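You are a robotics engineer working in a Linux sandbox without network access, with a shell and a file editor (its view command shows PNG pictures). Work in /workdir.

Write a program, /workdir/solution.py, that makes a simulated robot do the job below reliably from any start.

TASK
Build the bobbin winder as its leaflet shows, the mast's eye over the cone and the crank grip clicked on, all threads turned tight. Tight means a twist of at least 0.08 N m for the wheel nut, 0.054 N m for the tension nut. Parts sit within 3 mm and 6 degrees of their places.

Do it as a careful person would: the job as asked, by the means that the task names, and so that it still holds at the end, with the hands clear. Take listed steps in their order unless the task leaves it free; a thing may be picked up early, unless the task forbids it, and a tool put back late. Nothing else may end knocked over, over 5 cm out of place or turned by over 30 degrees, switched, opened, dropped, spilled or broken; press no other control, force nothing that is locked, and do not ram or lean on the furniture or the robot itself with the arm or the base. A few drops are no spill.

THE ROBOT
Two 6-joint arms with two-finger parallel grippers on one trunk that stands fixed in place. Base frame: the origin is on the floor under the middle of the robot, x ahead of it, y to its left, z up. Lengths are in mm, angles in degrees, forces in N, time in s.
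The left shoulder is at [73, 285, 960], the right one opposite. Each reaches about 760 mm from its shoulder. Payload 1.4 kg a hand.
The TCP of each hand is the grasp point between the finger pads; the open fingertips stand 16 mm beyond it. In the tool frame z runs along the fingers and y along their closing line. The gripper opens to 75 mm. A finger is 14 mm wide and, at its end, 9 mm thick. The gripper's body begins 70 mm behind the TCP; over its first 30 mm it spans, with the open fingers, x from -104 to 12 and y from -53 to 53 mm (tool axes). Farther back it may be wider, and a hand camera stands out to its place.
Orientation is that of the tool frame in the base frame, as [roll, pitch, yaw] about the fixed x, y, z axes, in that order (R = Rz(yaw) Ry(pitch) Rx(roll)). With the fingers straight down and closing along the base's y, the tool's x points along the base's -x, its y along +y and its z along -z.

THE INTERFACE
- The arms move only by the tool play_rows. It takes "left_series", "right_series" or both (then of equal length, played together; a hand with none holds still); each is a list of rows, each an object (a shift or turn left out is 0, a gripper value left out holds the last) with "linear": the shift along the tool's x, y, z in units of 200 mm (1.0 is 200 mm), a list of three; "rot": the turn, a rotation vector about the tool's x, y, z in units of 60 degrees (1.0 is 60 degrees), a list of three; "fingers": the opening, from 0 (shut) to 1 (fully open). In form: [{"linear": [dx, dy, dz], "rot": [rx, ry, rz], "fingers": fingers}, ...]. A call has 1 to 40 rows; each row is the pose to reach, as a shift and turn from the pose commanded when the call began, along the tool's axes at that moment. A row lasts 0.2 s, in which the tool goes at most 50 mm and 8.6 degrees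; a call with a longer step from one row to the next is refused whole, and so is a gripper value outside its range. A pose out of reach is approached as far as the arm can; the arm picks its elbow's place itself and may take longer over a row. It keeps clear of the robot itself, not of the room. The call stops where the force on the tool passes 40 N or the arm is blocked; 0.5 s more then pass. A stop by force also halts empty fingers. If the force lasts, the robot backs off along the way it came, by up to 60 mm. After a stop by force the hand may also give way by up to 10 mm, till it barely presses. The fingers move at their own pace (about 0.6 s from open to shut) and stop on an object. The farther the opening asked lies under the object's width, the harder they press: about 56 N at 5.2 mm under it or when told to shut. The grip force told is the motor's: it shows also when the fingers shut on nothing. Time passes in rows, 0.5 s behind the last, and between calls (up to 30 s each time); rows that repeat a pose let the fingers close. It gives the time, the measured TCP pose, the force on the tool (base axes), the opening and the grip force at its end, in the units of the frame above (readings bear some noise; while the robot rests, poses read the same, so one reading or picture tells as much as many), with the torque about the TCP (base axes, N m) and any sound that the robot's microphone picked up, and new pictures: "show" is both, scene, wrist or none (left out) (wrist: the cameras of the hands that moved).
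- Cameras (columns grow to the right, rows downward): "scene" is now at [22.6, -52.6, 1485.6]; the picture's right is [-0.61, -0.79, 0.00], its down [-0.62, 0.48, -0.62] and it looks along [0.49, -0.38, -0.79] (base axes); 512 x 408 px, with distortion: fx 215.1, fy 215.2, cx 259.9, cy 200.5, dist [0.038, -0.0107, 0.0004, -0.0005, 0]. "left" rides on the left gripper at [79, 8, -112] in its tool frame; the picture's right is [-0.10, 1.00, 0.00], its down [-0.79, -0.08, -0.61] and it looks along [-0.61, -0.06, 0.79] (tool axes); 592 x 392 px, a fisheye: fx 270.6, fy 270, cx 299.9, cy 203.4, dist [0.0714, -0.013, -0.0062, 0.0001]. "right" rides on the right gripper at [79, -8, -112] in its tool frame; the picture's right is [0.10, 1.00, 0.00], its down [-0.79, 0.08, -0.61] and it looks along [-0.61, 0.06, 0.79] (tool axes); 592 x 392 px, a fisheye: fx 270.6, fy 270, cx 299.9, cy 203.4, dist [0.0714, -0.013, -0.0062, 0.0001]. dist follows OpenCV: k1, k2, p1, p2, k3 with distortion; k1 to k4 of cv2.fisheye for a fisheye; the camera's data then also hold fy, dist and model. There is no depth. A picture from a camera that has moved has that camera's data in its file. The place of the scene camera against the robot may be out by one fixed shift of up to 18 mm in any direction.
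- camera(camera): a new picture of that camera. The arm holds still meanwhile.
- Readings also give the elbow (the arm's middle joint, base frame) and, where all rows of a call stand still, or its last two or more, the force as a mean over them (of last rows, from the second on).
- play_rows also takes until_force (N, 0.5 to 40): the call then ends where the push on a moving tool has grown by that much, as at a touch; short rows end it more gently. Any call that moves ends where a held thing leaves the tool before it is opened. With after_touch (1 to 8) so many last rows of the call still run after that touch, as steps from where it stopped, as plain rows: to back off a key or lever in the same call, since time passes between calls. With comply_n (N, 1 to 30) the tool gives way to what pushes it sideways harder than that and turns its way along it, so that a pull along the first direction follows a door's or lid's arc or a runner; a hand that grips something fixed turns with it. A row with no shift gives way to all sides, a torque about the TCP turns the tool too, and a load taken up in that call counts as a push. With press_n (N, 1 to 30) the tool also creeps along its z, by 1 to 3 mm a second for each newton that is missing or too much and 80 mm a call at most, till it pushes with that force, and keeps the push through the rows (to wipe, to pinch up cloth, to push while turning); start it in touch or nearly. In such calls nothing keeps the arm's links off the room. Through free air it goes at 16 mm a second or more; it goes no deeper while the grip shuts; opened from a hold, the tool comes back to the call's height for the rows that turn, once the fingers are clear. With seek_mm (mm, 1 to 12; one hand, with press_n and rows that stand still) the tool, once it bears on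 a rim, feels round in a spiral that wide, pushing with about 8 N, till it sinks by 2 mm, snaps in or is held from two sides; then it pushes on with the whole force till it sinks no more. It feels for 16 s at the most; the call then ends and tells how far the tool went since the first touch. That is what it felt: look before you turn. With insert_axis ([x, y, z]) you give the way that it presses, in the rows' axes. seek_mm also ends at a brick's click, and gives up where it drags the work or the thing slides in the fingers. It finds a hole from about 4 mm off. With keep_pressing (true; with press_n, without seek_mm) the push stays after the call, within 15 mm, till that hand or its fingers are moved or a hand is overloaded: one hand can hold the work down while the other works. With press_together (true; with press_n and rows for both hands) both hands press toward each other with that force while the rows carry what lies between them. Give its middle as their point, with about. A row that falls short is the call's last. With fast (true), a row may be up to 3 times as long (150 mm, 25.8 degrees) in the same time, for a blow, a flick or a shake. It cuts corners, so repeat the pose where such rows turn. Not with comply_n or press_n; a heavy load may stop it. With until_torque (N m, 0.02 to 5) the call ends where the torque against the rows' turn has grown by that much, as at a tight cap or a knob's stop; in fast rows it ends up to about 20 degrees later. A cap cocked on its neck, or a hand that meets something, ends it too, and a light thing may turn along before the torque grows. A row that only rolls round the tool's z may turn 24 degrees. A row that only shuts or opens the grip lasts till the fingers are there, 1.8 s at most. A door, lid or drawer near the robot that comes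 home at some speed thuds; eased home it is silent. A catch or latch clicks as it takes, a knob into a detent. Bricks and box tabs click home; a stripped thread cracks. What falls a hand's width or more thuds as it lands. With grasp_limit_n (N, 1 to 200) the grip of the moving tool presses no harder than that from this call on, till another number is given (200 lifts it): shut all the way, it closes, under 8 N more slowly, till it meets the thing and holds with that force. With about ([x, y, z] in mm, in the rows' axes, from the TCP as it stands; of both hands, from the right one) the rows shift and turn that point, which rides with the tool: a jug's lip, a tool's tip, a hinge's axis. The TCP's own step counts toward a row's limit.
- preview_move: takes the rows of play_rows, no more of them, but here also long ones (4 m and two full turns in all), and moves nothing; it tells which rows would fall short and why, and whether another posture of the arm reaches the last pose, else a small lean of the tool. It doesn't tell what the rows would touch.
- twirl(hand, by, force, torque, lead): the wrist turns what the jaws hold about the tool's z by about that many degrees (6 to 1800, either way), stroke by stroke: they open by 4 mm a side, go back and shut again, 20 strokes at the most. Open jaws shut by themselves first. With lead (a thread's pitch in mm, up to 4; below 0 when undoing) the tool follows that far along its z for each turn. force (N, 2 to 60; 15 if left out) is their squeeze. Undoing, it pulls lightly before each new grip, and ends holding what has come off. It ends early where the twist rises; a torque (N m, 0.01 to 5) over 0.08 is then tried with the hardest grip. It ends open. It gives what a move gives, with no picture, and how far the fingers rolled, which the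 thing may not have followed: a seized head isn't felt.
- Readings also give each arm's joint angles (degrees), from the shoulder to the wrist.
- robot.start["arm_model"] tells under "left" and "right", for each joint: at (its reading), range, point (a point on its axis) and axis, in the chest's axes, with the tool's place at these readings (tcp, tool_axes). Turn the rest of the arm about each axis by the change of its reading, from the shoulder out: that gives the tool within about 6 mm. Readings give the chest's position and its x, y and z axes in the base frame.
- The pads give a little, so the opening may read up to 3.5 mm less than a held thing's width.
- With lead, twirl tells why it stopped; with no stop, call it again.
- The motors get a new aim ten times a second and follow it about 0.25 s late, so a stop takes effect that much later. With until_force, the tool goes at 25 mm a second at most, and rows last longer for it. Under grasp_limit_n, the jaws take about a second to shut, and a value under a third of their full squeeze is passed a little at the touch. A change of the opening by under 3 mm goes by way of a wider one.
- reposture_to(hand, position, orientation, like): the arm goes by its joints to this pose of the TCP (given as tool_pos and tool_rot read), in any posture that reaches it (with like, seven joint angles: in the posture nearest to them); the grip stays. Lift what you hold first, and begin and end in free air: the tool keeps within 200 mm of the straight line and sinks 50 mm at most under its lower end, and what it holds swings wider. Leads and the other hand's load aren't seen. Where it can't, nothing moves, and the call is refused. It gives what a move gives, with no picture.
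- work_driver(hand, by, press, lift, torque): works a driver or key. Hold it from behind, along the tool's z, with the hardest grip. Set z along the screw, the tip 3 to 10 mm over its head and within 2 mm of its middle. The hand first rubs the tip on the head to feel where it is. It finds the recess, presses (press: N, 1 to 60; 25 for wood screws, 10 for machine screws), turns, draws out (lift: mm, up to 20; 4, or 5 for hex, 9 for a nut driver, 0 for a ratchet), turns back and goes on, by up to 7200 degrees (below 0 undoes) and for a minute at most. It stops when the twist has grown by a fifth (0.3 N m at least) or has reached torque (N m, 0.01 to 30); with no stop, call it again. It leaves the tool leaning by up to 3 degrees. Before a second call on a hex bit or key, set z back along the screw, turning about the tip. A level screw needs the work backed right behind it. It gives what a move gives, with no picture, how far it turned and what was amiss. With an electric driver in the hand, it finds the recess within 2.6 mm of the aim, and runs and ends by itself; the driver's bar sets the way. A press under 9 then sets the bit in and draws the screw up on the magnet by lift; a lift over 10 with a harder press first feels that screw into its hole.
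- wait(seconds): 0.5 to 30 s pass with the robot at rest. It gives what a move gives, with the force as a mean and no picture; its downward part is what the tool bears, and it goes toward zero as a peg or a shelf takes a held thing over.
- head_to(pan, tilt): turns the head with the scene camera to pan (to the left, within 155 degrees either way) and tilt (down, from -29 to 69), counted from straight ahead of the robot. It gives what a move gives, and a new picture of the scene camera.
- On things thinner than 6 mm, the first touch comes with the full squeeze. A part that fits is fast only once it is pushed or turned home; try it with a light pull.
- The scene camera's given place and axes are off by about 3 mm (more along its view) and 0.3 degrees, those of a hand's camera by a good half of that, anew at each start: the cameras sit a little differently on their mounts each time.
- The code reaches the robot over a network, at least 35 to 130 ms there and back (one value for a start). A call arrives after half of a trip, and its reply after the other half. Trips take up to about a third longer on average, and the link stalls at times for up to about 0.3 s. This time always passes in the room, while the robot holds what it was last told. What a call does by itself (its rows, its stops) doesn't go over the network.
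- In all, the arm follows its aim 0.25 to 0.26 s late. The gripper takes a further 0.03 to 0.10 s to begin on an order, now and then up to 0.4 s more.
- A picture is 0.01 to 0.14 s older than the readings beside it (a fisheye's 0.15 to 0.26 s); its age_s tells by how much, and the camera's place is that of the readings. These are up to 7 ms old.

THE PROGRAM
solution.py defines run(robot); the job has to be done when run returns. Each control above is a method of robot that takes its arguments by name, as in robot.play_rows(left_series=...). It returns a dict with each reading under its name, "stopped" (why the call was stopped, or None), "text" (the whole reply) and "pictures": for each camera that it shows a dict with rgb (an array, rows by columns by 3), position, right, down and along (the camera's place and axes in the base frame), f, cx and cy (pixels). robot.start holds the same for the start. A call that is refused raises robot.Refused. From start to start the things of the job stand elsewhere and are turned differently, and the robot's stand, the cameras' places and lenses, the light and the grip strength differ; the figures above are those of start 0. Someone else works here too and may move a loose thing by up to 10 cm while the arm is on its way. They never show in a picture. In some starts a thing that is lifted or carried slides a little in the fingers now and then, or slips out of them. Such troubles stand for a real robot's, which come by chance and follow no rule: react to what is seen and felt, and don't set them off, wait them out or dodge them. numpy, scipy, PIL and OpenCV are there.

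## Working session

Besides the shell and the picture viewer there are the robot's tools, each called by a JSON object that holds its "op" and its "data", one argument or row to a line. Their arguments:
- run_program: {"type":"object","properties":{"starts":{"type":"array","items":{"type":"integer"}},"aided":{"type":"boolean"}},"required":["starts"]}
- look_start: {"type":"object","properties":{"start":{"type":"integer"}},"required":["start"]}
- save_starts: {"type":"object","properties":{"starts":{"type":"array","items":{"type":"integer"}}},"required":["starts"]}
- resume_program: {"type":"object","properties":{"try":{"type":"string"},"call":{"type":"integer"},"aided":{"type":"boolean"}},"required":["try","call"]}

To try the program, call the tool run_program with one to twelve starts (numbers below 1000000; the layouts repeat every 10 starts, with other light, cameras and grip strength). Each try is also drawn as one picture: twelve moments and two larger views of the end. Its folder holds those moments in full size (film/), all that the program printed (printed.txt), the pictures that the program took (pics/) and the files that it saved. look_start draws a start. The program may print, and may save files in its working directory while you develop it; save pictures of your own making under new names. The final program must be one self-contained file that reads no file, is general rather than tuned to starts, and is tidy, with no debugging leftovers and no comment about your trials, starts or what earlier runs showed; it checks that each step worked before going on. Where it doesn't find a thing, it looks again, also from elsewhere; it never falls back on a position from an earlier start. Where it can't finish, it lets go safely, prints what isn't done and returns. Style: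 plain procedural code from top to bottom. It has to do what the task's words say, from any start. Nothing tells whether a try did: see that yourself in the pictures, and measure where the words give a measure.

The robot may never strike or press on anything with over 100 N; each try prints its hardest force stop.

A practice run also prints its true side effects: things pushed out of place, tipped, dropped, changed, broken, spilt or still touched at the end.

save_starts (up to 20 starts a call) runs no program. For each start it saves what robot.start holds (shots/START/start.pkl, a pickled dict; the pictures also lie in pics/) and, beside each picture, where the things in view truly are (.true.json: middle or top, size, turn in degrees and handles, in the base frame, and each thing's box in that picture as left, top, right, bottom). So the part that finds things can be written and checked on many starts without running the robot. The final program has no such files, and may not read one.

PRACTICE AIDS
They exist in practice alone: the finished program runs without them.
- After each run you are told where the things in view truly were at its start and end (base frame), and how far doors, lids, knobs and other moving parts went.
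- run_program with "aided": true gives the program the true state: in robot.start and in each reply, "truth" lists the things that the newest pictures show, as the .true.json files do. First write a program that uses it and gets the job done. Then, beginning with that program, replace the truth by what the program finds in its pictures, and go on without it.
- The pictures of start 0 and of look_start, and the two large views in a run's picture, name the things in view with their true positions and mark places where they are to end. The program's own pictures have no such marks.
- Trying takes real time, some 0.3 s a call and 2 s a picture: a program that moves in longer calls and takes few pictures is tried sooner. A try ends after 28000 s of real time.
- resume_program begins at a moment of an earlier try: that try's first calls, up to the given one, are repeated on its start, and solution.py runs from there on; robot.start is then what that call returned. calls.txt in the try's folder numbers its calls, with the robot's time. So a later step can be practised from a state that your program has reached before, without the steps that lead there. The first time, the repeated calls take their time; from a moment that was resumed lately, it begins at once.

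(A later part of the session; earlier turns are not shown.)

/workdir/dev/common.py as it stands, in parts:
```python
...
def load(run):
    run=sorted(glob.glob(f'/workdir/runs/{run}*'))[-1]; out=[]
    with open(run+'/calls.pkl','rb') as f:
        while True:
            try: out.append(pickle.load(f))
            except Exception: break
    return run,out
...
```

```bash
cd /workdir; cat src/h_handle.py
```

```text
# ------------------------------------------------------------------ taking and laying down

def recalibrate():
    calibrate()
    for thing in job.things:
        if thing.seat is not None:
            thing.T = job.base.T @ thing.seat


def find_again(thing):
    """Looks for a thing that isn't where it was: round that place first, then all over the bench."""
    last, thing.T, thing.seat = thing.T, None, None
    views = [] if last is None else [look_at(np.r_[last[:2, 3], TABLE], 260)]
    if not (views and find(views, thing)):
        views += scan_bench()
        if not find(views, thing):
            raise Trouble(f"the {thing.kind} was not found")


def inspect(thing, hands=HANDS):
    """Makes sure of a loose thing's pose with a close look from above, and from another side if need be."""
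    views = []
    if thing.T is not None:
        suppose(thing, thing.T, 4, *((0.3, 0.3) if upright(thing) and len(thing.shape) < 4 else (3, 2)))
        for _ in range(2):
            views.append(look_at(middle_of(thing), 240 if thing.kind == "mast" else 190, hands, views, [thing]))
            if thing.kind == "wheel" and sight(views[-1], thing, 10).good:
                turn_to_crank(views, thing)
            if sight(views[-1], thing, 10).good and (thing.kind != "mast" or len(views) > 1):
                return
    find_again(thing)


def held_doubt(part, hand):
    """How a part may shift in the fingers; how far it is from the camera hardly shows, and is kept."""
    ray = unit(part.grasped[:3, 3] - mount(hand)[:3, 3])
    moves = np.array([(0, 0, 0, *1.5 * np.cross(ray, (0, 1, 0))), (0, 0, 0, *0.25 * ray), (0, 0, 0, 0, 1, 0),
                      (0.4, 0, 0, 0, 0, 0), (0, 1, 0, 0, 0, 0), (0, 0, 0.4, 0, 0, 0)])
    steps = step_of(inv(part.grasped) @ shift(0, 0, PAD) @ motion(moves) @ shift(0, 0, -PAD) @ part.grasped)
    return steps.T @ steps + 1e-4 * np.eye(6)


def sight_held(view, part, at=None):
    """Corrects the pose of a part in the hand, which may have slid or turned there."""
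    hand = view.hand
    if not has_hold(hand):
        raise Trouble(f"the {part.kind} has left the hand")
    T, cover = tool(hand), others(part, tool(hand)[:3, 3]) if at is None else at
    found = fit(view, part.shape, T @ part.grasped, held_doubt(part, hand), 0, cover)
    if found.score < 0.8 * part.clearness:
        pads = T @ shift(0, 0, PAD)
        for slid in [shift(0, 0, -down) @ pads @ turn("y", angle) @ inv(pads) @ T @ part.grasped
                     for down in (0, 3, 6, 10) for angle in (0, -10, 10, -22, 22)]:
            again = fit(view, part.shape, slid, 6 * held_doubt(part, hand), 0, cover)
            if again.score > found.score + 0.1:
                found, part.grasped = again, inv(T) @ again.T
    part.in_hand = inv(T) @ found.T
    return found


def pick(hand, part, grasp):
    """Takes a part in this grasp and lifts it."""
    arm, width = job.arms[hand], GRIPS[part.kind][0]
    travel(hand, backed_off(tools_for(part, part.T, grasp)), width + MARGIN)
    touch = over_floor(part.T @ grasp, part)[0] > 1
    for search in (8, 4, 3, 3):
        found = fit_thing(look(hand), part, search)
        if not found.good and search > 4:
            raise Trouble(f"the {part.kind} isn't where it was")
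        part.T = found.T if found.good else part.T
        target = shift(0, 0, 4 * touch) @ tools_for(part, part.T, grasp)
        if norm((tool(hand) - target)[:3, 3] * (1, 1, 1 - 0.6 * touch)) < 1.6:
            break
        arrive(hand, target)
    if touch:
        press(hand, shift(0, 0, -9) @ arm.goal, 2)
        relax(hand)
    before = inv(tool(hand)) @ part.T
    grip(hand, 0)
    if not (has_hold(hand) and 0.6 * width - 2 < arm.width < 1.3 * width + 7):
        raise Trouble(f"the fingers missed the {part.kind}")
    part.in_hand = part.grasped = shift(0, -(before @ grasp @ (0, 0, PAD, 1))[1], 0) @ before
    arm.holds, part.seat, part.clearness = part, None, 0.6
    slide(hand, shift(0, 0, LIFT) @ tool(hand), 8)
    part.clearness = sight_held(look(hand), part).score


def let_go(hand):
    """Opens the hand where it is and draws it away."""
    arm = job.arms[hand]
    part, width = arm.holds, arm.width
    relax(hand)
    if part:
        part.T = where(part)
    grip(hand, width + MARGIN)
    arm.holds = None
    slide(hand, backed_off(tool(hand)), 10)


def lay_down(hand, part, T):
    """Lays the held part on the table in the pose T."""
    travel(hand, shift(0, 0, 25) @ T @ inv(part.in_hand))
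    sight_held(look(hand), part)
    slide(hand, shift(0, 0, 3) @ T @ inv(part.in_hand), 6)
    press(hand, shift(0, 0, -9) @ job.arms[hand].goal, 2)
    let_go(hand)
    suppose(part, T, 3)


def move_aside(part, plan):
    pick(plan.hand, part, plan.grasp)
    lay_down(plan.hand, part, plan.to)


def fetch(part, step):
    """Takes the part in a grasp that suits its step. What hinders is laid aside, and so is the part if it needs another grasp."""
    for _ in range(5):
        nearest = rate_carrying(part, part.T, goal_of(step, part))[0] if part.T is not None else None
        inspect(part, [nearest.hand] if nearest and nearest.cost < HOPELESS else HANDS)
        hinders = hindrance(part)
        if hinders:
            inspect(hinders)
            detour = plan_detour(hinders, None)
            if detour:
                move_aside(hinders, detour)
                continue
        goal = goal_of(step, part)
        plan = rate_carrying(part, part.T, goal)[0]
        detour = plan_detour(part, goal) if plan.cost > 40 and part.seat is None else None
        if detour and detour.cost + detour.onward + 10 < plan.cost:
            move_aside(part, detour)
        elif plan.cost < HOPELESS:
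            pick(plan.hand, part, plan.grasp)
            return plan.hand, goal
        else:
            break
    raise Trouble(f"no hand can bring the {part.kind} to its place")


# ------------------------------------------------------------------ fitting parts on

def sight_mounted(view, base, thing, doubt=(1, 1, 1.5, 0.4, 0.4, 0.3), search=0.0):
    """Fits a thing that sits on the base, given the base's pose in this picture, and corrects its seat."""
    cover = placed(others(thing, thing.T[:3, 3]), base @ inv(job.base.T))
    found = fit(view, thing.shape, base @ thing.seat, doubt, search, cover)
    found.good = found.score > 0.42 and found.count > 15
    if found.good:
        thing.seat = inv(base) @ found.T
        thing.T = job.base.T @ thing.seat
    return found


def measure(hand, part, step, touching=False):
    """From a new picture: the pose of the step's mouth, and the place of the held part's foot in that frame."""
    view, host = look(hand), first(step.host)
    base = sight_base(view, keep=not touching)
    if not base.good:
        raise Trouble("the base isn't where it was")
    if host.kind in ("wheel", "rod"):
        sight_mounted(view, base.T, host)
    mouth = pose(base.T[:3, :3], apply(base.T @ inv(job.base.T) @ host.T, (*step.at, step.mouth)))
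    sight_held(view, part, placed(others(part, mouth[:3, 3]), base.T @ inv(job.base.T)))
    return mouth, apply(inv(mouth), where(part)[:3, 3])


def orbit(hand, centre, degrees, sink=0.0, **options):
    """Turns the tool about the vertical through centre, and sinks meanwhile."""
    share = np.linspace(0, 1, int(abs(degrees) / 7.4) + 2)[1:]
    tools = shift(*centre) @ shift(0, 0, -sink * share) @ turn("z", degrees * share) @ shift(*-centre) @ job.arms[hand].goal
    return force_through(hand, joints_for(hand, tools), **options)


def stroke_from(hand, part, goal):
    """The pose of the goal from which the held nut is best turned, and by how many degrees."""
    costs = rate_putting(hand, part, inv(part.in_hand)[None], goal)[0]
    start = np.argmin(with_stroke(costs))
    ahead = costs[start - np.arange(1, 17)] < costs[start] + 25
    return start, 10.0 * np.argmin(np.r_[ahead, False])


def hook_in(hand, part, foot, side):
    """Brings the held part, tipped toward a side, down on the edge of the mouth, draws it home and sets it upright at foot."""
    away = side * (-1 if part.kind in ("rod", "mast") else 1)
    across, rows = np.cross(UP, side), np.arange(30)
    tip, off, high, down, draw, sway = (np.interp(rows, (0, 3, 6, 12, 15, 22, 25, 29), values)[:, None] for values in (
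        (1, 1, 1, 1, 1, 0, 0, 0), (1, 1, 1, 0, 0, 0, 0, 0), (3, 0, 0, 0, 0, 0, 0, 0), (0, 0.5, 2.5, 2.5, 2.5, 3, 3.5, 3.5),
        (0, 0, 0, 1.5, 1.5, 1.2, 0, 0), (0, 0, 0, 0.5, 0.5, 0.5, 0.5, 0)))
    tools = pose(place=foot[:3, 3] + OFFSET * off * away + high * UP) @ motion(np.hstack([TIP * tip * across, 0 * tip * UP])) @ pose(foot[:3, :3]) @ inv(part.in_hand)
    forces = -down * UP - draw * away + sway * np.sin(rows * np.pi / 2)[:, None] * across
    follow(hand, way_down(hand, tools[0], 5))
    aims = loaded(hand, tools, part.in_hand[:3, 3], forces)
    if job.trace:
        for a, b in ((0, 7), (7, 16), (16, 23), (23, 30)):
            force_through(hand, aims[a:b])
            job.trace()
    else:
        force_through(hand, aims)


TIP, OFFSET = 12.0, 2.2


def thread_on(hand, part, step, yaw, stroke=0.0):
    """Brings the held part's foot into the step's mouth; a nut is turned by stroke until it has caught.

    A picture hardly tells how far along the camera's ray the part lies. Each touch that misses rules some errors out.
    """
    def over(place):
        return mouth @ shift(*place) @ turn("z", yaw) @ inv(part.in_hand)

    def likeliest():
        near = np.exp(-0.5 * np.sum((errors[:300, None, :2] - errors[:, :2]) ** 2, -1) / 0.6 ** 2) * belief
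        weights = near[np.argmax(near.sum(1))]
        return weights @ errors / weights.sum()

    arm, rng, depth = job.arms[hand], np.random.default_rng(0), 4.5 if stroke else 7.0
    mouth = pose(job.base.T[:3, :3], apply(first(step.host).T, (*step.at, step.mouth)))
    travel(hand, over((step.top - step.mouth + 16) * UP))
    mouth, miss = measure(hand, part, step)
    follow(hand, way_down(hand, over(5 * UP), 7))
    mouth, miss = measure(hand, part, step)
    ray = unit(miss - apply(inv(mouth), (tool(hand) @ mount(hand))[:3, 3]))
    errors = 0.35 * rng.standard_t(3, (2000, 3)) + 1.2 * rng.standard_t(3, (2000, 1)) * ray
    belief, drift = np.ones(len(errors)), np.clip(0.6 * miss, -1.5, 1.5) * (1, 1, 0)
    for _ in range(16):
        error = likeliest()
        force_through(hand, way_down(hand, over(-error - drift - depth * UP), depth + 4.5))
        mouth, miss = measure(hand, part, step, True)
        if not stroke and -5 < (miss + error)[2] < -2.2:
            press(hand, shift(0, 0, -5) @ arm.goal)
            mouth, miss = measure(hand, part, step, True)
        if not stroke and (miss + error)[2] <= -5 and norm((miss + error)[:2]) < 4:
            return
        drift = np.clip(drift + 0.4 * (miss + error), -3, 3) * (1, 1, 0)
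        belief = belief * (np.exp(-0.5 * ((miss + errors)[:, 2] + 0.4) ** 2 / 0.7 ** 2) + 0.1)
        if stroke:
            if norm((miss + likeliest())[:2]) > 1.1:
                continue
            orbit(hand, mouth[:3, 3], -stroke)
            press(hand, shift(0, 0, 12) @ arm.goal)
            if (measure(hand, part, step, True)[1] - miss)[2] < 2.5:
                return
            orbit(hand, mouth[:3, 3], stroke)
        belief = belief * (1 - 0.85 * np.exp(-0.5 * np.sum((miss + errors)[:, :2] ** 2, 1) / 0.55 ** 2))
    raise Trouble(f"the {part.kind} didn't go on")


def wiggle(hand, centre, radius):
    """Circles the aim twice on the level, and turns it a little to and fro."""
    angles = np.radians(np.r_[0:720:60, 0])
    x, y = radius * np.r_[np.ones(12), 0] * np.array([np.cos(angles), np.sin(angles)])
    force_through(hand, joints_for(hand, shift(x, y, 0) @ shift(*centre) @ turn("z", x) @ shift(*-centre) @ job.arms[hand].goal))


def lower(hand, part, step):
    """Lowers the entered part bit by bit to its seat; where it snags, it is wiggled. The cone is kept over the middle."""
    arm, snags = job.arms[hand], 0
    seat = apply(first(step.host).T, (*step.at, step.rest))
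    mouth, miss = measure(hand, part, step, True)
    for _ in range(25):
        before = apply(inv(mouth), where(part)[:3, 3])
        high = before[2] + step.mouth - step.rest
        aside = mouth[:3, :3] @ (before * (-0.7, -0.7, 0)) * (part.kind == "cone")
        press(hand, shift(*aside + ((tool(hand) - arm.goal)[2, 3] - np.clip(high + 5, 5, 9)) * UP) @ arm.goal, 3)
        if (before - apply(inv(mouth), where(part)[:3, 3]))[2] < 4 or high < 5 or part.kind == "cone" and high < 30:
            mouth, miss = measure(hand, part, step, True)
            high = miss[2] + step.mouth - step.rest
            if (tool(hand) - arm.goal)[2, 3] > 3:
                if high < (2.5 if snags < 2 else 4):
                    return
                snags += 1
                if snags > 5:
                    break
                wiggle(hand, seat, 1 + 0.6 * snags)
    raise Trouble(f"the {part.kind} is stuck over its seat")


def click_on(hand, part):
    for newtons in (8, 14, 22):
        if job.heard[-1:] == ["heard: snap"]:
            return
        push_down(hand, part.in_hand[:3, 3], newtons)
    if job.heard[-1:] != ["heard: snap"]:
        raise Trouble(f"the {part.kind} didn't click")


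def tighten(hand, part, step, stroke):
    """Turns the nut that has caught, stroke by stroke, until the twist has risen twice running with the nut on its seat."""
    stops = 0
    relax(hand)
    centre, start = where(part)[:3, 3], job.arms[hand].goal
    for _ in range(int(3300 / stroke) + 2):
        grip(hand, GRIPS[part.kind][0] + 10)
        orbit(hand, centre, min(stroke, wrap(heading(start[:3, 1]) + stroke - heading(tool(hand)[:3, 1]))))
        grip(hand, 0, 12)
        stops = stops + 1 if orbit(hand, centre, -stroke, stroke / 360, until_torque=step.twist + 0.05)["stopped"] else 0
        if stops == 2:
            return
    raise Trouble(f"the {part.kind} didn't get tight")


def is_seated(hand, part, step):
    """Whether the part sits where its step wants it, by a new picture or, failing that, by one from another side."""
    seat, views = apply(inv(job.base.T) @ first(step.host).T, (*step.at, step.rest)), [look(hand)]
    yaw = heading((inv(job.base.T) @ part.T)[:3, 0])
    for _ in range(2):
        part.seat = shift(*seat) @ turn("z", yaw)
        part.T = job.base.T @ part.seat
        found = sight_mounted(views[-1], sight_base(views[-1]).T, part, (1, 1, 1.5, *[2 if part.kind == "cone" else 0.5] * 2, 1.5), 4)
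        miss = part.seat[:3, 3] - seat
        if found.good and norm(miss[:2]) < 1.8 and abs(miss[2]) < 2.5:
            return True
        if len(views) < 2:
            views.append(look_at(middle_of(part), 200, HANDS, views, [part]))
    part.seat = None
    return False


def fit_on(part, step):
    """One try at a step of the leaflet; tells whether the part then sits in its place."""
    hand, goal = fetch(part, step)
    if step.twist:
        start, stroke = stroke_from(hand, part, goal)
    else:
        start, stroke = np.argmin(rate_putting(hand, part, inv(part.in_hand)[None], goal)[0]), 0.0
    yaw, job.heard = heading((inv(job.base.T) @ goal.poses[start])[:3, 0]), []
    thread_on(hand, part, step, yaw, stroke)
    if step.twist:
        tighten(hand, part, step, stroke)
    elif step.kind == "crank grip":
        click_on(hand, part)
    else:
        lower(hand, part, step)
    let_go(hand)
    seated = is_seated(hand, part, step)
    recalibrate()
    return seated and (step.kind != "mast" or abs(yaw) < 45)


def recover(part):
    """Gets both hands free and clear after trouble."""
    for hand, arm in job.arms.items():
        if arm.holds and not has_hold(hand):
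            arm.holds.T, arm.holds = where(arm.holds), None
        if arm.holds:
            held = arm.holds
            slide(hand, shift(0, 0, LIFT) @ tool(hand), 8)
            places = free_places(held, 30)
            lay_down(hand, held, places.poses[np.argmin(rate_putting(hand, held, inv(held.in_hand)[None], places)[0])])
        elif not is_parked(hand):
            grip(hand, min(arm.width + MARGIN, 75))
            slide(hand, backed_off(tool(hand)), 10)


def run(robot):
    wake(robot)
    find_parts(survey_room())
    job.unknown = []
    for step in STEPS:
        part = next(thing for thing in job.things if thing.kind == step.kind and thing.seat is None)
        for _ in range(5):
            try:
                if fit_on(part, step):
                    break
            except Trouble:
                recover(part)
        else:
            print("not done:", step.kind)
            break
    for hand in HANDS:
        park(hand)
```

```bash
cd /workdir; cat dev/hook.py dev/aid.py dev/exp9.py dev/build.sh dev/lg.sh dev/plantest.py dev/showfit.py dev/common.py dev/sub.py
```

```text
# ---- dev only
import pickle as _pk, time as _time, sys as _sys, traceback as _tb, os as _os
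np.set_printoptions(precision=2,suppress=True,linewidth=200)
class _Proxy:
    def __init__(s,robot): s.r=robot; s.start=robot.start; s.Refused=robot.Refused; s.n=0; s.f=open('calls.pkl','wb'); s.truth={}; s.note('start',{},robot.start); s.last=robot.start
    def note(s,name,k,r):
        if r.get('truth'): s.newest=r['truth']
        for t in r.get('truth',[]):
            key=t['name']
            if key=='tension disc':
                ds=[k_ for k_ in s.truth if k_.startswith(key)]; near=[k_ for k_ in ds if norm(np.subtract(s.truth[k_]['centre'],t['centre']))<5]
                key=near[0] if near else key+str(len(ds))
            s.truth[key]=t
        rr=dict(r); rr['pictures']={c:{a:b for a,b in p.items() if a!='rgb'} for c,p in r.get('pictures',{}).items()}
        _pk.dump(('call',s.n,name,k,rr),s.f); s.f.flush(); s.last=r if 'clock' in r else s.last
    def __getattr__(s,name):
        def f(**k):
            s.n+=1; r=getattr(s.r,name)(**k); s.note(name,k,r); return r
        return f
def log(*a):
    t=' '.join(str(round(float(x),2)) if isinstance(x,(float,np.floating)) else str(x) for x in a)
    with open('log.txt','a') as f: f.write(f'[{job.robot.n} {job.robot.last["clock"]:.0f}] {t}\n')
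def save(*a): _pk.dump(a,job.robot.f); job.robot.f.flush()
_view_of=view_of
def view_of(picture,hand=None):
    v=_view_of(picture,hand); v.n=job.robot.n; save('view',v.n,{k:x for k,x in vars(v).items() if k not in('rgb','open','slopes','maps','tints')},{h:(a.fault,a.mount) for h,a in job.arms.items()}); return v
_fit=fit
def fit(view,shape,T,spread,search=0.,cover=(),guesses=(np.eye(4),)):
    f=_fit(view,shape,T,spread,search,cover,guesses); name=[k for k,x in SHAPES.items() if x is shape]; f.name=name
    if _sys._getframe(1).f_code.co_name not in _QUIET: save('fit',view.n,name[0] if name else shape,T,f.T,f.score,f.count,view.T,list(cover))
    return f
_QUIET=set()
def checkpoint(tag):
    log('CHECKPOINT',tag); st={k:v for k,v in vars(job).items() if k not in('robot',)}
    _pk.dump((st,job.robot.truth),open(f'ckpt_{job.robot.n}.pkl','wb'))
def restore(robot,path):
    st,truth=_pk.load(open(path,'rb')); vars(job).clear(); vars(job).update(st); job.robot=robot; robot.truth=truth; robot.n=int(path.split('_')[-1][:-4]); robot.newest=[]
    for t in job.things:
        if t.kind in SHAPES and not getattr(t,'own_shape',False): t.shape=SHAPES[t.kind]
_run=globals().get('run')
def run(robot):
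    p=_Proxy(robot); job.robot=p; t0=_time.process_time()
    try: (globals().get('main') or _run)(p)
    except Exception: log(_tb.format_exc()); print(_tb.format_exc()[-400:])
    log('END cpu',_time.process_time()-t0)
def sounds(): return [l for l in job.robot.last['text'].split(chr(10)) if not l.startswith(('left','right','chest','head','clock'))]
def resume(robot,run,n):
    restore(robot,_glob.glob(f'/workdir/runs/{run}_*/ckpt_{n}.pkl')[0]); r=robot.wait(seconds=0.5); was={h:a.q for h,a in job.arms.items()}; note_readings(r)
    for h in HANDS:
        if abs(was[h]-job.arms[h].q).max()>0.3: log('resume differs',h,job.arms[h].q-was[h]); take_over(h,r)
import glob as _glob
NAMES={'washer':'thrust washer','wheel':'drive wheel','wheel nut':'wheel nut','crank grip':'crank grip','spindle':'winder spindle','tyre':'rubber tyre','bobbin':'plastic bobbin','disc':'tension disc0','disc2':'tension disc1','spring':'tension spring','tension nut':'tension nut','rod':'cone rod','seat':'cone seat','cone':'winding cone'}
def true_base():
    b=job.robot.truth.get('winder base'); return b and shift(*b['centre'][:2],TABLE)@turn('z',b['yaw'])
def true_of(part,origin=None):
    if true_base() is None or where(part) is None: return None
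    n=NAMES.get(part.kind,'thread mast').rstrip('0'); off=true_base()@inv(job.base.T); p=apply(off,where(part)[:3,3])
    ts=[t for t in job.robot.newest if t['name']==n]
    if not ts: return None
    t=min(ts,key=lambda t:norm(np.array(t['centre'])-p)); c=apply(inv(true_base()),t['centre'])
    c=c-[0,0,t['size'][2]/2] if part.kind!='mast' else c-(inv(job.base.T)@where(part))[:3,:3]@[-29,-20.5,79]
    return np.r_[c-(0 if origin is None else origin),t['tilt'],wrap(t['yaw']-heading(true_base()[:3,0]))].round(1)
def inb(T): return (inv(job.base.T)@T)[:3,3]
def tl(T): return int(round((180-lean(T))*np.sign(-T[2,0])))
def wrapf(name,after=None,before=None):
    f=globals()[name]
    def g(*a,**k):
        if before: before(*a,**k)
        r=f(*a,**k)
        if after: after(r,*a,**k)
        return r
    globals()[name]=g
_QUIET|={'sight_held_'}
def _m(r,hand,part,step,touching=False):
    log('  touch' if touching else '  near',r[1].round(1),'true',true_of(part,inb(first(step.host).T@shift(*step.at,step.mouth))),'lean',round(lean(where(part)),1),'slip',step_of(inv(part.grasped)@part.in_hand)[3:].round(1),'sc',job.hs,job.bs,'F',np.round(job.robot.last[hand+'_wrist_force']))
wrapf('measure',_m)
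wrapf('sight_held',lambda r,*a,**k:setattr(job,'hs',round(r.score,2)))
wrapf('sight_base',lambda r,*a,**k:setattr(job,'bs',round(r.score,2)))
wrapf('pick',lambda r,hand,part,G:log(' picked w',job.arms[hand].width,'sc',job.hs,'slip',step_of(inv(part.grasped)@part.in_hand).round(1),'err',true_of(part,inb(where(part)))),lambda hand,part,G:log(' pick',part.kind,hand,'tilt',tl(part.T@G),'at',G[:3,3].round(0)))
def _ft(r,view,thing,search=0.):
    c=_sys._getframe(2).f_code.co_name; c2=_sys._getframe(3).f_code.co_name
    if c=='pick' or c2=='inspect': log('  see',thing.kind,c if c=='pick' else c2,'sc',r.score,'col',r.colour,'moved',(r.T-thing.T)[:3,3].round(1))
wrapf('fit_thing',_ft)
wrapf('find',lambda r,views,th:log(' find',th.kind,r,len(views),true_of(th,inb(th.T)) if r else ''))
wrapf('find_again',None,lambda th:log(' FIND AGAIN',th.kind))
wrapf('lay_down',lambda r,hand,part,T:log(' laid',part.kind,T[:3,3].round(0),'err',true_of(part,inb(T))))
wrapf('is_seated',lambda r,hand,part,step:log(' seated',r,'true',true_of(part,np.r_[inb(first(step.host).T@shift(*step.at,0))[:2],0])))
wrapf('sight_mounted',lambda r,view,base,thing,*a:log('   mounted',thing.kind,r.score,r.count,(inv(base)@r.T)[:3,3].round(1),'lean',round(lean(inv(base)@r.T),1)) if a else None)
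def _o(r,hand,centre,deg,*a,**k):
    if deg<0: log('  stroke',deg,'M',r[hand+'_moment'],'lag',(joints_for(hand,job.arms[hand].aim,AS_READ)-job.arms[hand].q).round(1),'w',job.arms[hand].width,r['stopped'])
wrapf('orbit',_o)
wrapf('push_down',lambda r,hand,p,n:log('  push',n,'F',job.robot.last[hand+'_wrist_force'],'tool',tool(hand)[:3,3].round(1)))
def _c(r,control,**k):
    s=[l for l in sounds() if l.strip() and 'picture' not in l]
    if r.get('stopped') or any(w in r['text'] for w in ('click','thud','crack','heard','sound')): log('  TEXT',r.get('stopped'),s)
wrapf('call',_c)
def begin(robot):
    wake(robot); views=survey_room()
    for h in HANDS: log(h,job.arms[h].fault.round(1),sum(s.hand==h and s.site is not None for s in job.sightings))
    if true_base() is not None: log('base off',step_of(inv(true_base())@job.base.T),'wall',job.wall)
    find_parts(views); job.unknown=[]; checkpoint('survey')
def do_steps(which,tries=3):
    out=''
    for i in which:
        step=STEPS[i]; part=next(t for t in job.things if t.kind==step.kind and (t.seat is None or t.kind=='mast')); ok=False
        for n in range(tries):
            log('STEP',i,step.kind,n)
            try:
                if fit_on(part,step): ok=True; break
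            except Trouble as e:
                log('TROUBLE',e)
                try: recover(part)
                except Trouble as e: log('TROUBLE in recover',e)
        out+=f'{step.kind}:{n if ok else "FAIL"} '
        if any(a.holds for a in job.arms.values()): break
        checkpoint(step.kind)
    print(out)
def trials(hand,part,step,yaw,errs,sides,trace=()):
    arm=job.arms[hand]; out=[]
    mouth = pose(job.base.T[:3, :3], apply(first(step.host).T, (*step.at, step.mouth)))
    over=lambda p: mouth@shift(*p)@turn('z',yaw)@inv(part.in_hand)
    travel(hand, over(16*UP)); mouth,miss=measure(hand,part,step)
    for k,e in enumerate(errs):
        follow(hand, way_down(hand, over(5 * UP), 7)); mouth,miss=measure(hand,part,step)
        H=turn('z',heading((inv(job.base.T)@first(step.host).T)[:3,0])+sides[k%len(sides)]); side=H[:3,0]; log('HOOK',k,e,'side',side.round(2),'tilt',tl(tool(hand)),'toolx',(inv(mouth)@tool(hand))[:2,0])
        job.trace=(lambda:measure(hand,part,step,True)) if k in trace else None
        hook_in(hand,part,mouth@shift(*apply(H,(*e,0)))@turn('z',yaw),mouth[:3,:3]@side)
        m,miss=measure(hand,part,step,True); out.append(float(round(miss[2],1)))
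        relax(hand); slide(hand,shift(0,0,14-miss[2])@tool(hand),4)
    print(part.kind,out); return mouth
def main(robot):
    begin(robot); k=int(_os.getcwd().split('start')[-1])%10
    if k%2: step=STEPS[14]; part=first('mast'); sides=[45,225,135,315]
    else: do_steps([0,1],2); step=STEPS[3]; part=first('crank grip'); sides=[0,180]
    for n in range(3):
        try: hand,goal=fetch(part,step); break
        except Trouble as e: log('TROUBLE',e); recover(part)
    start=np.argmin(rate_putting(hand, part, inv(part.in_hand)[None], goal)[0]); yaw=heading((inv(job.base.T) @ goal.poses[start])[:3, 0]); log('yaw',yaw)
    checkpoint('held')
    trials(hand,part,step,yaw,[(0,0),(0,0),(0,0),(0,0),(1.3,0),(0,1.3),(-1.3,0),(0,-1.3)],sides,(0,1))
#!/bin/sh
# usage: build.sh [experiment file]; "final" leaves the hook out
cd /workdir
if [ "$1" = final ]; then cat src/*.py > solution.py; else cat src/*.py dev/hook.py dev/aid.py $1 > solution.py; fi
python -m py_compile solution.py && wc -l solution.py
#!/bin/sh
# lg.sh start [from-line-pattern]
f=$(ls -d /workdir/runs/*_start$1 | tail -1)/log.txt
if [ -n "$2" ]; then sed -n "/$2/,\$p" $f; else cat $f; fi | sed 's/np.float64//g; s/  */ /g; s/\[ /[/g; s/\. / /g; s/\.\]/]/g; s/-0 /0 /g; s/; the commanded.*//' | cut -c1-${W:-170}
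exec(open('/workdir/dev/common.py').read())
S={**pickle.load(open('out/state30.pkl','rb')),**pickle.load(open('out/state35.pkl','rb'))}
def tl(T): return int(round(180-lean(T)))
def desc(p,T): return f"{p.hand[0]}{p.cost:.0f} t{tl(T@p.grasp)}/{tl(p.to@p.grasp)}" if p.cost<1e4 else 'inf'
for s in map(int,sys.argv[1:]):
    t0=time.time(); job.things,bench,leaflet,wall,fm=S[s]; job.base=job.things[0]; job.unknown=[]; job.sightings=[]; set_room(bench,leaflet,wall,7.)
    job.arms={h:Record(fault=USUAL_FAULT,mount=m,holds=None) for h,(f,m) in fm.items()}; txt=''
    for st in STEPS:
        part=next(t for t in job.things if t.kind==st.kind and t.seat is None); txt+=f' | {st.kind}:'
        for it in range(5):
            goal=goal_of(st,part); h=hindrance(part)
            if h: 
                d=plan_detour(h,None); txt+=f' ASIDE {h.kind} '+(desc(d,h.T) if d else 'NONE')
                if d: h.T=d.to; continue
            p=rate_carrying(part,part.T,goal)[0]
            if p.cost>40 and part.seat is None:
                d=plan_detour(part,goal)
                if d and d.cost+d.onward+5<p.cost: txt+=f' ({p.cost:.0f}) VIA '+desc(d,part.T); part.T=d.to; continue
            txt+=' '+desc(p,part.T); part.T=p.to; part.seat=inv(job.base.T)@p.to
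            if st.twist and p.cost<1e4:
                c=rate_putting(p.hand,part,p.grasp[None],goal)[0]; txt+=f' range{10*(c<c.min()+25).sum()}'
            if st.kind=='mast' and abs(heading(part.seat[:3,0]))>5: txt+=f' yaw{heading(part.seat[:3,0]):.0f}'; continue
            break
    print(s,f'{time.time()-t0:.0f}s',txt,flush=True)
# showfit.py run:n1,n2 [run:n...] [kinds=a,b] : pictures with the fits drawn in
exec(open('/workdir/dev/common.py').read())
ims=[]; sc=float(os.environ.get('SC',0.85)); kinds=[a[6:].replace('_',' ').split(',') for a in sys.argv if a.startswith('kinds=')]
for arg in [a for a in sys.argv[1:] if ':' in a]:
    run,L=load(arg.split(':')[0])
    for n in map(int,arg.split(':')[1].split(',')):
        n=max(e[1] for e in L if e[0]=='view' and e[1]<=n); v=get_view(run,L,n); im=canvas(v,sc); last={}
        for e in L:
            if e[0]=='fit' and e[1]==n and isinstance(e[2],str) and (not kinds or e[2] in kinds[0]) and e[5]>=last.get(e[2],(0,)*6)[5]: last[e[2]]=e
        for e in last.values(): v.T=e[7]; draw(im,v,SHAPES[e[2]],e[4],sc,(0,255,0) if e[2]!='base' else (255,0,255),e[8],7)
        ims.append(label(im,f'{run[-3:]} {n} '+' '.join(f'{k} {e[5]:.2f}' for k,e in last.items())))
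sheet(ims,int(os.environ.get('COLS',3))); print('ok')
import sys,glob,pickle,time,os
for f in sorted(glob.glob('/workdir/src/*.py')): exec(compile(open(f).read(),f,'exec'),globals())
np.set_printoptions(precision=2,suppress=True,linewidth=200)
def canvas(view,sc=2,g=.7):
    im=cv2.resize(view.rgb[...,::-1],None,fx=sc,fy=sc,interpolation=cv2.INTER_CUBIC); return (255*(im/255.)**g).astype(np.uint8)
def dots(im,uv,sc,col=(0,255,0),r=12):
    for p in np.reshape(uv,(-1,2)):
        if abs(p).max()<2000: cv2.circle(im,tuple(np.round(((p+.5)*sc-.5)*16).astype(int)),r,col,-1,cv2.LINE_AA,4)
def draw(im,view,shape,T,sc,col=(0,255,0),cover=(),r=12): dots(im,visible_edges(view,shape,T,cover)[1],sc,col,r)
def sheet(ims,cols,name='/workdir/out/a.png'):
    H=max(i.shape[0] for i in ims);W=max(i.shape[1] for i in ims)
    ims=[np.pad(i,((0,H-i.shape[0]),(0,W-i.shape[1]),(0,0))) for i in ims]
    while len(ims)%cols: ims.append(ims[0]*0)
    cv2.imwrite(name,np.vstack([np.hstack(ims[i:i+cols]) for i in range(0,len(ims),cols)]))
def label(im,t,at=(3,14),col=(0,255,255)):
    im=np.ascontiguousarray(im); cv2.putText(im,str(t),tuple(map(int,at)),0,.45,col,1,cv2.LINE_AA); return im
def load(run):
    run=sorted(glob.glob(f'/workdir/runs/{run}*'))[-1]; out=[]
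    with open(run+'/calls.pkl','rb') as f:
        while True:
            try: out.append(pickle.load(f))
            except Exception: break
    return run,out
def get_view(run,L,n,hand=None):
    v=[e for e in L if e[0]=='view' and e[1]==n and (hand is None or e[2]['hand']==hand)][-1]; d=v[2]; cam=d['hand'] or 'scene'
    ns=[e[1] for e in L if e[0]=='call' and cam in e[4]['pictures']]; fs=sorted(glob.glob(f'{run}/pics/*_{cam}.png'),key=lambda f:int(os.path.basename(f).split('_')[0]))
    pic=dict([e for e in L if e[0]=='call' and e[1]==n][0][4]['pictures'][cam]); pic['rgb']=cv2.imread(fs[ns.index(n)-len(ns)])[...,::-1].copy()
    job.arms={h:Record(fault=f if len(f)==14 else np.r_[f+np.r_[0,-1.7,1.5,-1.4,np.zeros(8)],0,0],mount=m,q=d.get('q'),play=d.get('play'),width=d.get('width'),holds=None) for h,(f,m) in v[3].items()}
    view=view_of(pic,d['hand']); view.n=n; return view
def reading(r,h): return pose(Rotation.from_euler('xyz',r[h+'_tool_rot'],degrees=True).as_matrix(),r[h+'_tool_pos'])
def crop(v,shape,T,p,half=13,size=220,raw=False,cover=(),more=()):
    c=pixels(v,apply(T,p)); d=norm(apply(T,p)-v.T[:3,3]); hp=half*270/d; sc=size/2/hp
    M=np.array([[sc,0,size/2-sc*c[0]],[0,sc,size/2-sc*c[1]]]); im=cv2.warpAffine(v.rgb[...,::-1],M,(size,size),flags=cv2.INTER_CUBIC).astype(float)
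    lo,hi=np.percentile(im,[1,98]); im=(255*np.clip((im-lo*.6)/(hi-lo*.6+1),0,1)**.8).astype(np.uint8)
    if not raw:
        for (sh,TT,cv),col in zip([(shape,T,cover)]+list(more),[(0,0,255),(0,255,0),(255,255,0),(255,0,255)]*9):
            for u in visible_edges(v,sh,TT,cv)[1]:
                if abs(M@np.r_[u,1]).max()<2000: cv2.circle(im,tuple(np.round((M@np.r_[u,1])*16).astype(int)),13,col,-1,cv2.LINE_AA,4)
    return im[::-1,::-1].copy()
def dimfit(make,P,free,items,spread,iters=4,prior=1.5):
    """items: records with view,T,cover. Gauss-Newton on the shape's numbers with poses free."""
    from scipy.spatial import cKDTree
    P=dict(P); P0=dict(P)
    for it in range(iters):
        H=np.eye(len(free))/prior**2; g=np.array([(P0[k]-P[k])/prior**2 for k in free]); sc=[]
        for m in items:
            v=m.view; T0=getattr(m,'T0',m.T); f=fit_edges(v,lambda at:visible_edges(v,make(P),at,m.cover),m.T,spread,(3,2,2),T0); m.T=f.T; m.score=f.score; sc.append(f.score)
            E,uv,nn=visible_edges(v,make(P),m.T,m.cover)
            if len(E)<10: continue
            reach=3 if it<iters-2 else 2
            off,con=nearest_edges(v.rgb.astype(np.float32),uv,nn,reach); w=np.clip(con/.06,0,1)**2/(1+(off/(.3*reach+.2))**2)**2*E[:,9]
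            moved=project(v,apply(inv(v.T)@m.T,E[:,:3]+.05*np.eye(3)[:,None])); sl=np.sum((moved-uv)*nn,-1).T/.05
            Jp=np.column_stack([np.radians(np.cross(E[:,:3],sl)),sl]); Jd=[]
            for k in free:
                E2=outline(v,make({**P,k:P[k]+.05}),m.T); d,i=cKDTree(np.c_[E2[:,:3],E2[:,6:9]*2]).query(np.c_[E[:,:3],E[:,6:9]*2]); dd=E2[i,:3]-E[:,:3]; dd-=np.sum(dd*E[:,3:6],1,keepdims=True)*E[:,3:6]
                Jd.append(np.where(norm(dd,axis=1)<.08,np.sum(dd*sl,1)/.05,0))
            Jd=np.array(Jd).T; A=Jp.T@(Jp*w[:,None])+np.diag(1/np.square(spread)); B=Jp.T@(Jd*w[:,None])
            H+=Jd.T@(Jd*w[:,None])-B.T@np.linalg.solve(A,B); g+=Jd.T@(w*off)-B.T@np.linalg.solve(A,Jp.T@(w*off)-step_of(inv(T0)@m.T)/np.square(spread))
        st=np.linalg.solve(H,g)
        for k,s in zip(free,st): P[k]+=float(np.clip(1.3*s,-1,1))
    print('score',np.round(np.mean(sc),3),len(items),{k:(round(P[k],2),round(float(s),2)) for k,s in zip(free,np.sqrt(np.diag(inv(H))))})
    return P
def plot(series,W=330,H=330,title=''):
    im=np.full((H,W,3),255,np.uint8); P=np.vstack([np.c_[x,y] for x,y in series]); lo,hi=P.min(0),P.max(0); hi=np.maximum(hi,lo+1e-6)
    f=lambda p:np.c_[20+(p[:,0]-lo[0])/(hi[0]-lo[0])*(W-30),H-20-(p[:,1]-lo[1])/(hi[1]-lo[1])*(H-40)].astype(np.int32)
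    for v in (0,):
        cv2.polylines(im,[f(np.array([[lo[0],v],[hi[0],v]])),f(np.array([[v,lo[1]],[v,hi[1]]]))],False,(200,200,200))
    for (x,y),c in zip(series,[(200,0,0),(0,0,200),(0,150,0),(150,0,150),(0,130,200)]*5):
        u=f(np.c_[x,y]); cv2.polylines(im,[u],False,c,1,cv2.LINE_AA)
        for p in u: cv2.circle(im,tuple(map(int,p)),2,c,-1)
    return label(im,f'{title} x {lo[0]:.1f}..{hi[0]:.1f} y {lo[1]:.2f}..{hi[1]:.2f}',col=(0,0,0))
def sub(f,a,b,n=1):
    f=[x for x in __import__('glob').glob('/workdir/src/*.py') if x.split('/')[-1].startswith(f)][0] if '/' not in f else f
    s=open(f).read(); assert a in s,(f,a); open(f,'w').write(s.replace(a,b,n))
def between(f,a,b,new):
    f=[x for x in __import__('glob').glob('/workdir/src/*.py') if x.split('/')[-1].startswith(f)][0] if '/' not in f else f
    s=open(f).read(); i=s.index(a); j=s.index(b,i+1) if b else len(s); open(f,'w').write(s[:i]+new+s[j:])
```

View /workdir/start0/pics/000_scene.png

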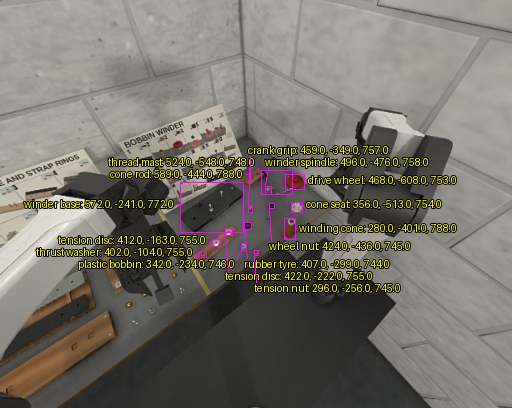

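```bash
cd /workdir; ls out | head -80; ls runs/023_start50 | head -30; python - <<'E'
import json,glob
f=sorted(glob.glob('/workdir/shots/*/pics/*scene*.true.json')+glob.glob('/workdir/shots/*/*scene*.true.json'))[0]
print(f)
for t in json.load(open(f)) if isinstance(json.load(open(f)),list) else json.load(open(f)).get('things',[]): print(t)
E
```

```text
a.png
b.png
b1.png
cal1.pkl
cal3.pkl
f1.txt
f2.txt
lay0.png
lay1.png
lay2.png
maps.png
masts.pkl
resid.pkl
side.png
src_015
src_018
state30.pkl
state35.pkl
top.png
truths.pkl
calls.pkl
calls.txt
ckpt_134.pkl
ckpt_143.pkl
ckpt_63.pkl
ckpt_98.pkl
film
film.png
log.txt
pics
printed.txt
solution.py
/workdir/shots/0/pics/000_scene.true.json
{'name': 'winder base', 'centre': [572.0, -241.0, 772.0], 'size': [260.0, 100.0, 64.0], 'yaw': -82.0, 'tilt': 0, 'foot_top_z': [740.0, 804.0], 'box': [180, 182, 243, 232]}
{'name': 'thrust washer', 'centre': [402.0, -104.0, 755.0], 'size': [22.0, 22.0, 5.0], 'yaw': -80.0, 'tilt': 0, 'foot_top_z': [753.0, 758.0], 'box': [199, 251, 206, 257]}
{'name': 'drive wheel', 'centre': [468.0, -608.0, 753.0], 'size': [84.0, 84.0, 26.0], 'yaw': 116.0, 'tilt': 0, 'foot_top_z': [740.0, 766.0], 'box': [285, 174, 304, 189]}
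{'name': 'winder spindle', 'centre': [496.0, -476.0, 758.0], 'size': [25.0, 25.0, 37.0], 'yaw': 66.0, 'tilt': 0, 'foot_top_z': [740.0, 777.0], 'box': [265, 186, 271, 194]}
{'name': 'rubber tyre', 'centre': [407.0, -299.0, 744.0], 'size': [27.0, 27.0, 9.0], 'yaw': -126.0, 'tilt': 0, 'foot_top_z': [740.0, 749.0], 'box': [244, 222, 251, 229]}
{'name': 'plastic bobbin', 'centre': [342.0, -234.0, 746.0], 'size': [20.0, 20.0, 12.0], 'yaw': -16.0, 'tilt': 0, 'foot_top_z': [740.0, 752.0], 'box': [241, 243, 246, 250]}
{'name': 'tension disc', 'centre': [412.0, -163.0, 755.0], 'size': [26.0, 26.0, 5.0], 'yaw': -80.0, 'tilt': 0, 'foot_top_z': [753.0, 758.0], 'box': [212, 239, 220, 246]}
{'name': 'tension disc', 'centre': [422.0, -222.0, 755.0], 'size': [26.0, 26.0, 5.0], 'yaw': -80.0, 'tilt': 0, 'foot_top_z': [753.0, 758.0], 'box': [225, 228, 232, 235]}
{'name': 'tension spring', 'centre': [383.0, -387.0, 748.0], 'size': [12.0, 11.0, 16.0], 'yaw': 47.0, 'tilt': 0, 'foot_top_z': [740.0, 756.0]}
{'name': 'cone rod', 'centre': [589.0, -444.0, 788.0], 'size': [9.0, 9.0, 85.0], 'yaw': -81.0, 'tilt': 0, 'foot_top_z': [746.0, 831.0], 'box': [249, 168, 250, 181]}
{'name': 'cone seat', 'centre': [356.0, -513.0, 754.0], 'size': [46.0, 46.0, 28.0], 'yaw': 75.0, 'tilt': 0, 'foot_top_z': [740.0, 768.0], 'box': [291, 202, 302, 212]}
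{'name': 'winding cone', 'centre': [280.0, -401.0, 788.0], 'size': [40.0, 38.0, 95.0], 'yaw': 39.0, 'tilt': 0, 'foot_top_z': [740.0, 835.0], 'box': [284, 218, 295, 239]}
{'name': 'thread mast', 'centre': [524.0, -548.0, 748.0], 'size': [66.0, 49.0, 158.0], 'yaw': 77.0, 'tilt': 92, 'foot_top_z': [706.0, 789.0], 'box': [261, 170, 292, 194]}
{'name': 'wheel nut', 'centre': [424.0, -436.0, 745.0], 'size': [22.0, 22.0, 11.0], 'yaw': 25.0, 'tilt': 0, 'foot_top_z': [740.0, 751.0], 'box': [269, 203, 274, 208]}
{'name': 'crank grip', 'centre': [459.0, -349.0, 757.0], 'size': [17.0, 17.0, 34.0], 'yaw': 119.0, 'tilt': 0, 'foot_top_z': [740.0, 774.0], 'box': [248, 205, 252, 212]}
{'name': 'tension nut', 'centre': [296.0, -256.0, 745.0], 'size': [18.0, 18.0, 10.0], 'yaw': -93.0, 'tilt': 0, 'foot_top_z': [740.0, 750.0], 'box': [254, 250, 258, 255]}
```

```bash
cd /workdir; W=200 dev/lg.sh 50 | head -150
```

```text
[43 97] left [0 -1.7 1.5 -1.4 0 0 0.1 0.1 0.1 0.7 -2 -0.1 0 -0.5] 0
[43 97] right [-0.3 -0.3 0.8 -0.5 -2.3 0.8 -0.2 0 -0.3 0.7 0.4 -0.6 0.2 -1.1] 9
[43 97] base off [0 0 -0.67 11.89 0.38 0 ] wall 594.0
[43 97] find wheel True 8 [1.4 4.3 0 0 -162 ]
[45 112] find cone True 9 [2.3 2.9 0.4 0 121 ]
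[47 125] find board True 10 [399.7 59.2 -71 92 159 ]
[47 125] find block True 10 [68.3 -79.5 -71 92 159 ]
[49 141] find rod True 11 [-0.4 0.4 -0.4 0 1 ]
[49 141] find washer True 11 [-2.5 3.9 -0.6 0 2 ]
[49 141] find disc True 11 [0.9 1.3 -0.5 0 2 ]
[49 141] find disc True 11 [0.8 1.8 -0.5 0 2 ]
[49 141] find seat True 11 [2 4.3 0 0 157 ]
[57 200] find crank grip True 14 [0.4 1.1 0 0 -159 ]
[57 200] find bobbin True 14 [1.5 2.2 0 0 66 ]
[57 200] find tension nut True 14 [2.1 2.4 0 0 -11 ]
[57 200] find tyre True 14 [1.6 1.4 -0.4 0 -44 ]
[57 200] find wheel nut True 14 [0.7 2.7 -0.5 0 107 ]
[57 200] find mast True 14 [-1.9 2.3 4.9 92 159 ]
[59 229] find spindle True 15 [0.2 1.8 -0.5 0 148 ]
[63 256] find spring True 17 [2.2 2.6 0 0 129 ]
[63 256] CHECKPOINT survey
[63 256] STEP 0 washer 0
[65 266] see washer inspect sc 0.92 col 0.93 moved [3 3.1 0.5]
[65 266] pick washer right tilt 25 at [0 4 15]
[67 271] see washer pick sc 0.75 col 0.76 moved [1.5 1.3 1.2]
[70 277] see washer pick sc 0.75 col 0.7 moved [-1.3 1.3 0.2]
[73 282] see washer pick sc 0.69 col 0.71 moved [0 0.1 0 ]
[76 285] picked w 20.1 sc 0.7 slip [0 0 0 0.1 0.1 -0.1] err [2.3 -0.1 -1.3 0 1 ]
[78 290] near [0.1 0.9 16.6] true [-0.2 1.8 16.5 0 -10 ] lean 0.1 slip [0.1 0.1 -0.2] sc 0.67 0.75 F [-2 0 -0]
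[80 292] near [0.5 0.8 6 ] true [0.7 1.7 5.5 0 -10 ] lean 0.2 slip [0 0.1 -0.1] sc 0.68 0.76 F [0 0 -0]
[82 295] touch [-0.1 -0.8 -6.4] true [-0.5 -0.2 -6.5 1 -10 ] lean 0.5 slip [0 0.1 -0.1] sc 0.81 0.75 F [3 -1 -0]
[83 295] touch [-0.1 -1 -6.6] true [-0.5 -0.2 -6.5 1 -10 ] lean 0.4 slip [0 0.1 -0.1] sc 0.83 0.74 F [3 -1 -0]
[88 302] touch [-0.2 -0.1 -34.4] true [-0.4 0.8 -34.5 1 -10 ] lean 0.2 slip [0.1 0.1 -0.2] sc 0.73 0.65 F [-1 -1 4]
[91 307] touch [0.1 0.1 -34.3] true [-0.4 0.8 -34.5 0 -10 ] lean 0.3 slip [0 0.1 -0.1] sc 0.73 0.68 F [-3 -1 4]
[94 312] touch [0.1 0.1 -34.3] true [-0.4 0.8 -34.5 0 -10 ] lean 0.7 slip [0 0.1 -0.2] sc 0.74 0.67 F [0 -1 3]
[98 317] mounted washer 0.73 86 [52 0 20.5] lean 0.5
[98 317] seated True true [-0.4 0.8 20.5 0 -10 ]
[98 317] CHECKPOINT washer
[98 317] STEP 1 wheel 0
[100 322] see wheel inspect sc 0.78 col 0.85 moved [1.9 -1.4 0.6]
[100 322] see wheel inspect sc 0.78 col 0.87 moved [0.3 -0.2 0.6]
[100 322] pick wheel right tilt 50 at [2 7 29]
[102 326] see wheel pick sc 0.75 col 0.73 moved [0.2 1.1 0.6]
[105 332] see wheel pick sc 0.62 col 0.64 moved [2.4 2.8 -0.3]
[109 340] see wheel pick sc 0.63 col 0.65 moved [1.1 -2.1 -0.5]
[113 347] see wheel pick sc 0.5 col 0.66 moved [1.3 0.6 0.1]
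[119 358] picked w 24.1 sc 0.53 slip [-0.5 0 0 0 -0.3 0.4] err [-0.2 3.1 0.1 1 -160 ]
[121 364] near [1.5 -5.3 10.4] true [0.8 -5.4 10 2 -66 ] lean 1.5 slip [-0.1 0 0.4] sc 0.5 0.59 F [-1 2 0]
[123 367] near [0.4 -3.5 0.6] true [0.1 -3.3 1 1 -66 ] lean 0.7 slip [-0.1 -0.1 0.4] sc 0.5 0.57 F [0 -1 -0]
[125 370] touch [0 0 -10.7] true [-0.5 -0.2 -10 1 -65 ] lean 0.3 slip [-0.1 -0.1 0.4] sc 0.45 0.63 F [0 1 -0]
[126 370] touch [0 0.1 -10.7] true [-0.5 -0.2 -10 1 -65 ] lean 0.3 slip [-0.1 -0.2 0.4] sc 0.45 0.62 F [0 1 -0]
[130 376] touch [-0.3 0.1 -32.3] true [-0.5 -0.2 -32 1 -65 ] lean 0.3 slip [0 0 0.4] sc 0.51 0.58 F [-4 0 5]
[134 380] mounted wheel 0.76 578 [51.9 -0.1 24.8] lean 0.3
[134 380] seated True true [-0.5 -0.2 25 0 -65 ]
[134 380] CHECKPOINT wheel
[136 386] see crank grip inspect sc 0.72 col 0.92 moved [-1.9 0.9 -0.1]
[136 386] pick crank grip right tilt 10 at [-2 0 34]
[138 390] see crank grip pick sc 0.7 col 0.89 moved [1.6 0.2 0.7]
[140 394] see crank grip pick sc 0.78 col 0.88 moved [-0.6 0.8 0 ]
[143 397] picked w 14.8 sc 0.78 slip [0.1 0.2 0 0.5 -0.1 0.4] err [1.1 0.9 -0.4 1 -159 ]
[143 397] yaw 50.0
[143 397] CHECKPOINT held
[145 400] near [1.3 -1.7 17 ] true [0.6 -1.9 17.2 0 169 ] lean 0.2 slip [0.4 -0.1 0.4] sc 0.78 0.71 F [-1 0 0]
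[147 403] near [2.4 -0.2 4.4] true [2 -0.9 4.2 0 169 ] lean 0.4 slip [0.6 -0.2 0.4] sc 0.81 0.7 F [0 0 1]
[147 403] HOOK 0 (0, 0) side [-0.93 -0.36 0 ] tilt 10 toolx [-0.78 -0.6 ]
[150 409] touch [-2.7 -1.1 0.3] true [-6.1 -2.3 -0.1 12 168 ] lean 11.6 slip [0.4 -0.2 0.4] sc 0.81 0.61 F [-1 -1 3]
[152 412] touch [-2.1 1 0.7] true [-5.9 -0.2 0 12 168 ] lean 11.7 slip [0.5 -0.2 0.4] sc 0.75 0.74 F [0 0 2]
[154 414] touch [0.3 1.6 0.8] true [0.2 1.2 0.8 0 169 ] lean 0.3 slip [0.5 -0.1 0.4] sc 0.83 0.71 F [-1 1 3]
[156 418] touch [0.4 2.2 0.6] true [0.2 2.4 0.7 0 169 ] lean 0.2 slip [0.6 -0.1 0.4] sc 0.83 0.73 F [2 0 5]
[157 418] touch [0.1 2.3 0.6] true [0.1 2.6 0.7 0 169 ] lean 0.4 slip [0.5 -0.1 0.4] sc 0.86 0.72 F [2 0 5]
[161 424] near [-0.2 0.7 3.7] true [-0.7 0.9 3.8 1 169 ] lean 0.5 slip [0.6 -0.1 0.4] sc 0.82 0.7 F [-1 -1 -0]
[161 424] HOOK 1 (0, 0) side [0.92 0.4 0 ] tilt 10 toolx [-0.78 -0.6 ]
[161 424] Traceback (most recent call last):
 File "solution.py", line 2007, in run
 try: (globals().get('main') or _run)(p)
 ~~~~~~~~~~~~~~~~~~~~~~~~~~~~~~~^^^
 File "solution.py", line 2104, in main
 trials(hand,part,step,yaw,[(0,0),(0,0),(0,0),(0,0),(1.3,0),(0,1.3),(-1.3,0),(0,-1.3)],sides,(0,1))
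 ~~~~~~^^^^^^^^^^^^^^^^^^^^^^^^^^^^^^^^^^^^^^^^^^^^^^^^^^^^^^^^^^^^^^^^^^^^^^^^^^^^^^^^^^^^^^^^^^^^
 File "solution.py", line 2091, in trials
 hook_in(hand,part,mouth@shift(*apply(H,(*e,0)))@turn('z',yaw),mouth[:3,:3]@side)
 ~~~~~~~^^^^^^^^^^^^^^^^^^^^^^^^^^^^^^^^^^^^^^^^^^^^^^^^^^^^^^^^^^^^^^^^^^^^^^^^^
 File "solution.py", line 1782, in hook_in
 follow(hand, way_down(hand, tools[0], 5))
 ~~~~~~~~^^^^^^^^^^^^^^^^^^^
 File "solution.py", line 494, in way_down
 return np.vstack([line(hand, tool(hand), shift(0, 0, rise - 1) @ T, 8), true[:1], true])
 ~~~~^^^^^^^^^^^^^^^^^^^^^^^^^^^^^^^^^^^^^^^^^^^^^^^^
 File "solution.py", line 481, in line
 raise Trouble(f"the {hand} arm can't reach that far")
<run_path>.Trouble: the right arm can't reach that far

[161 424] END cpu 176.57
```

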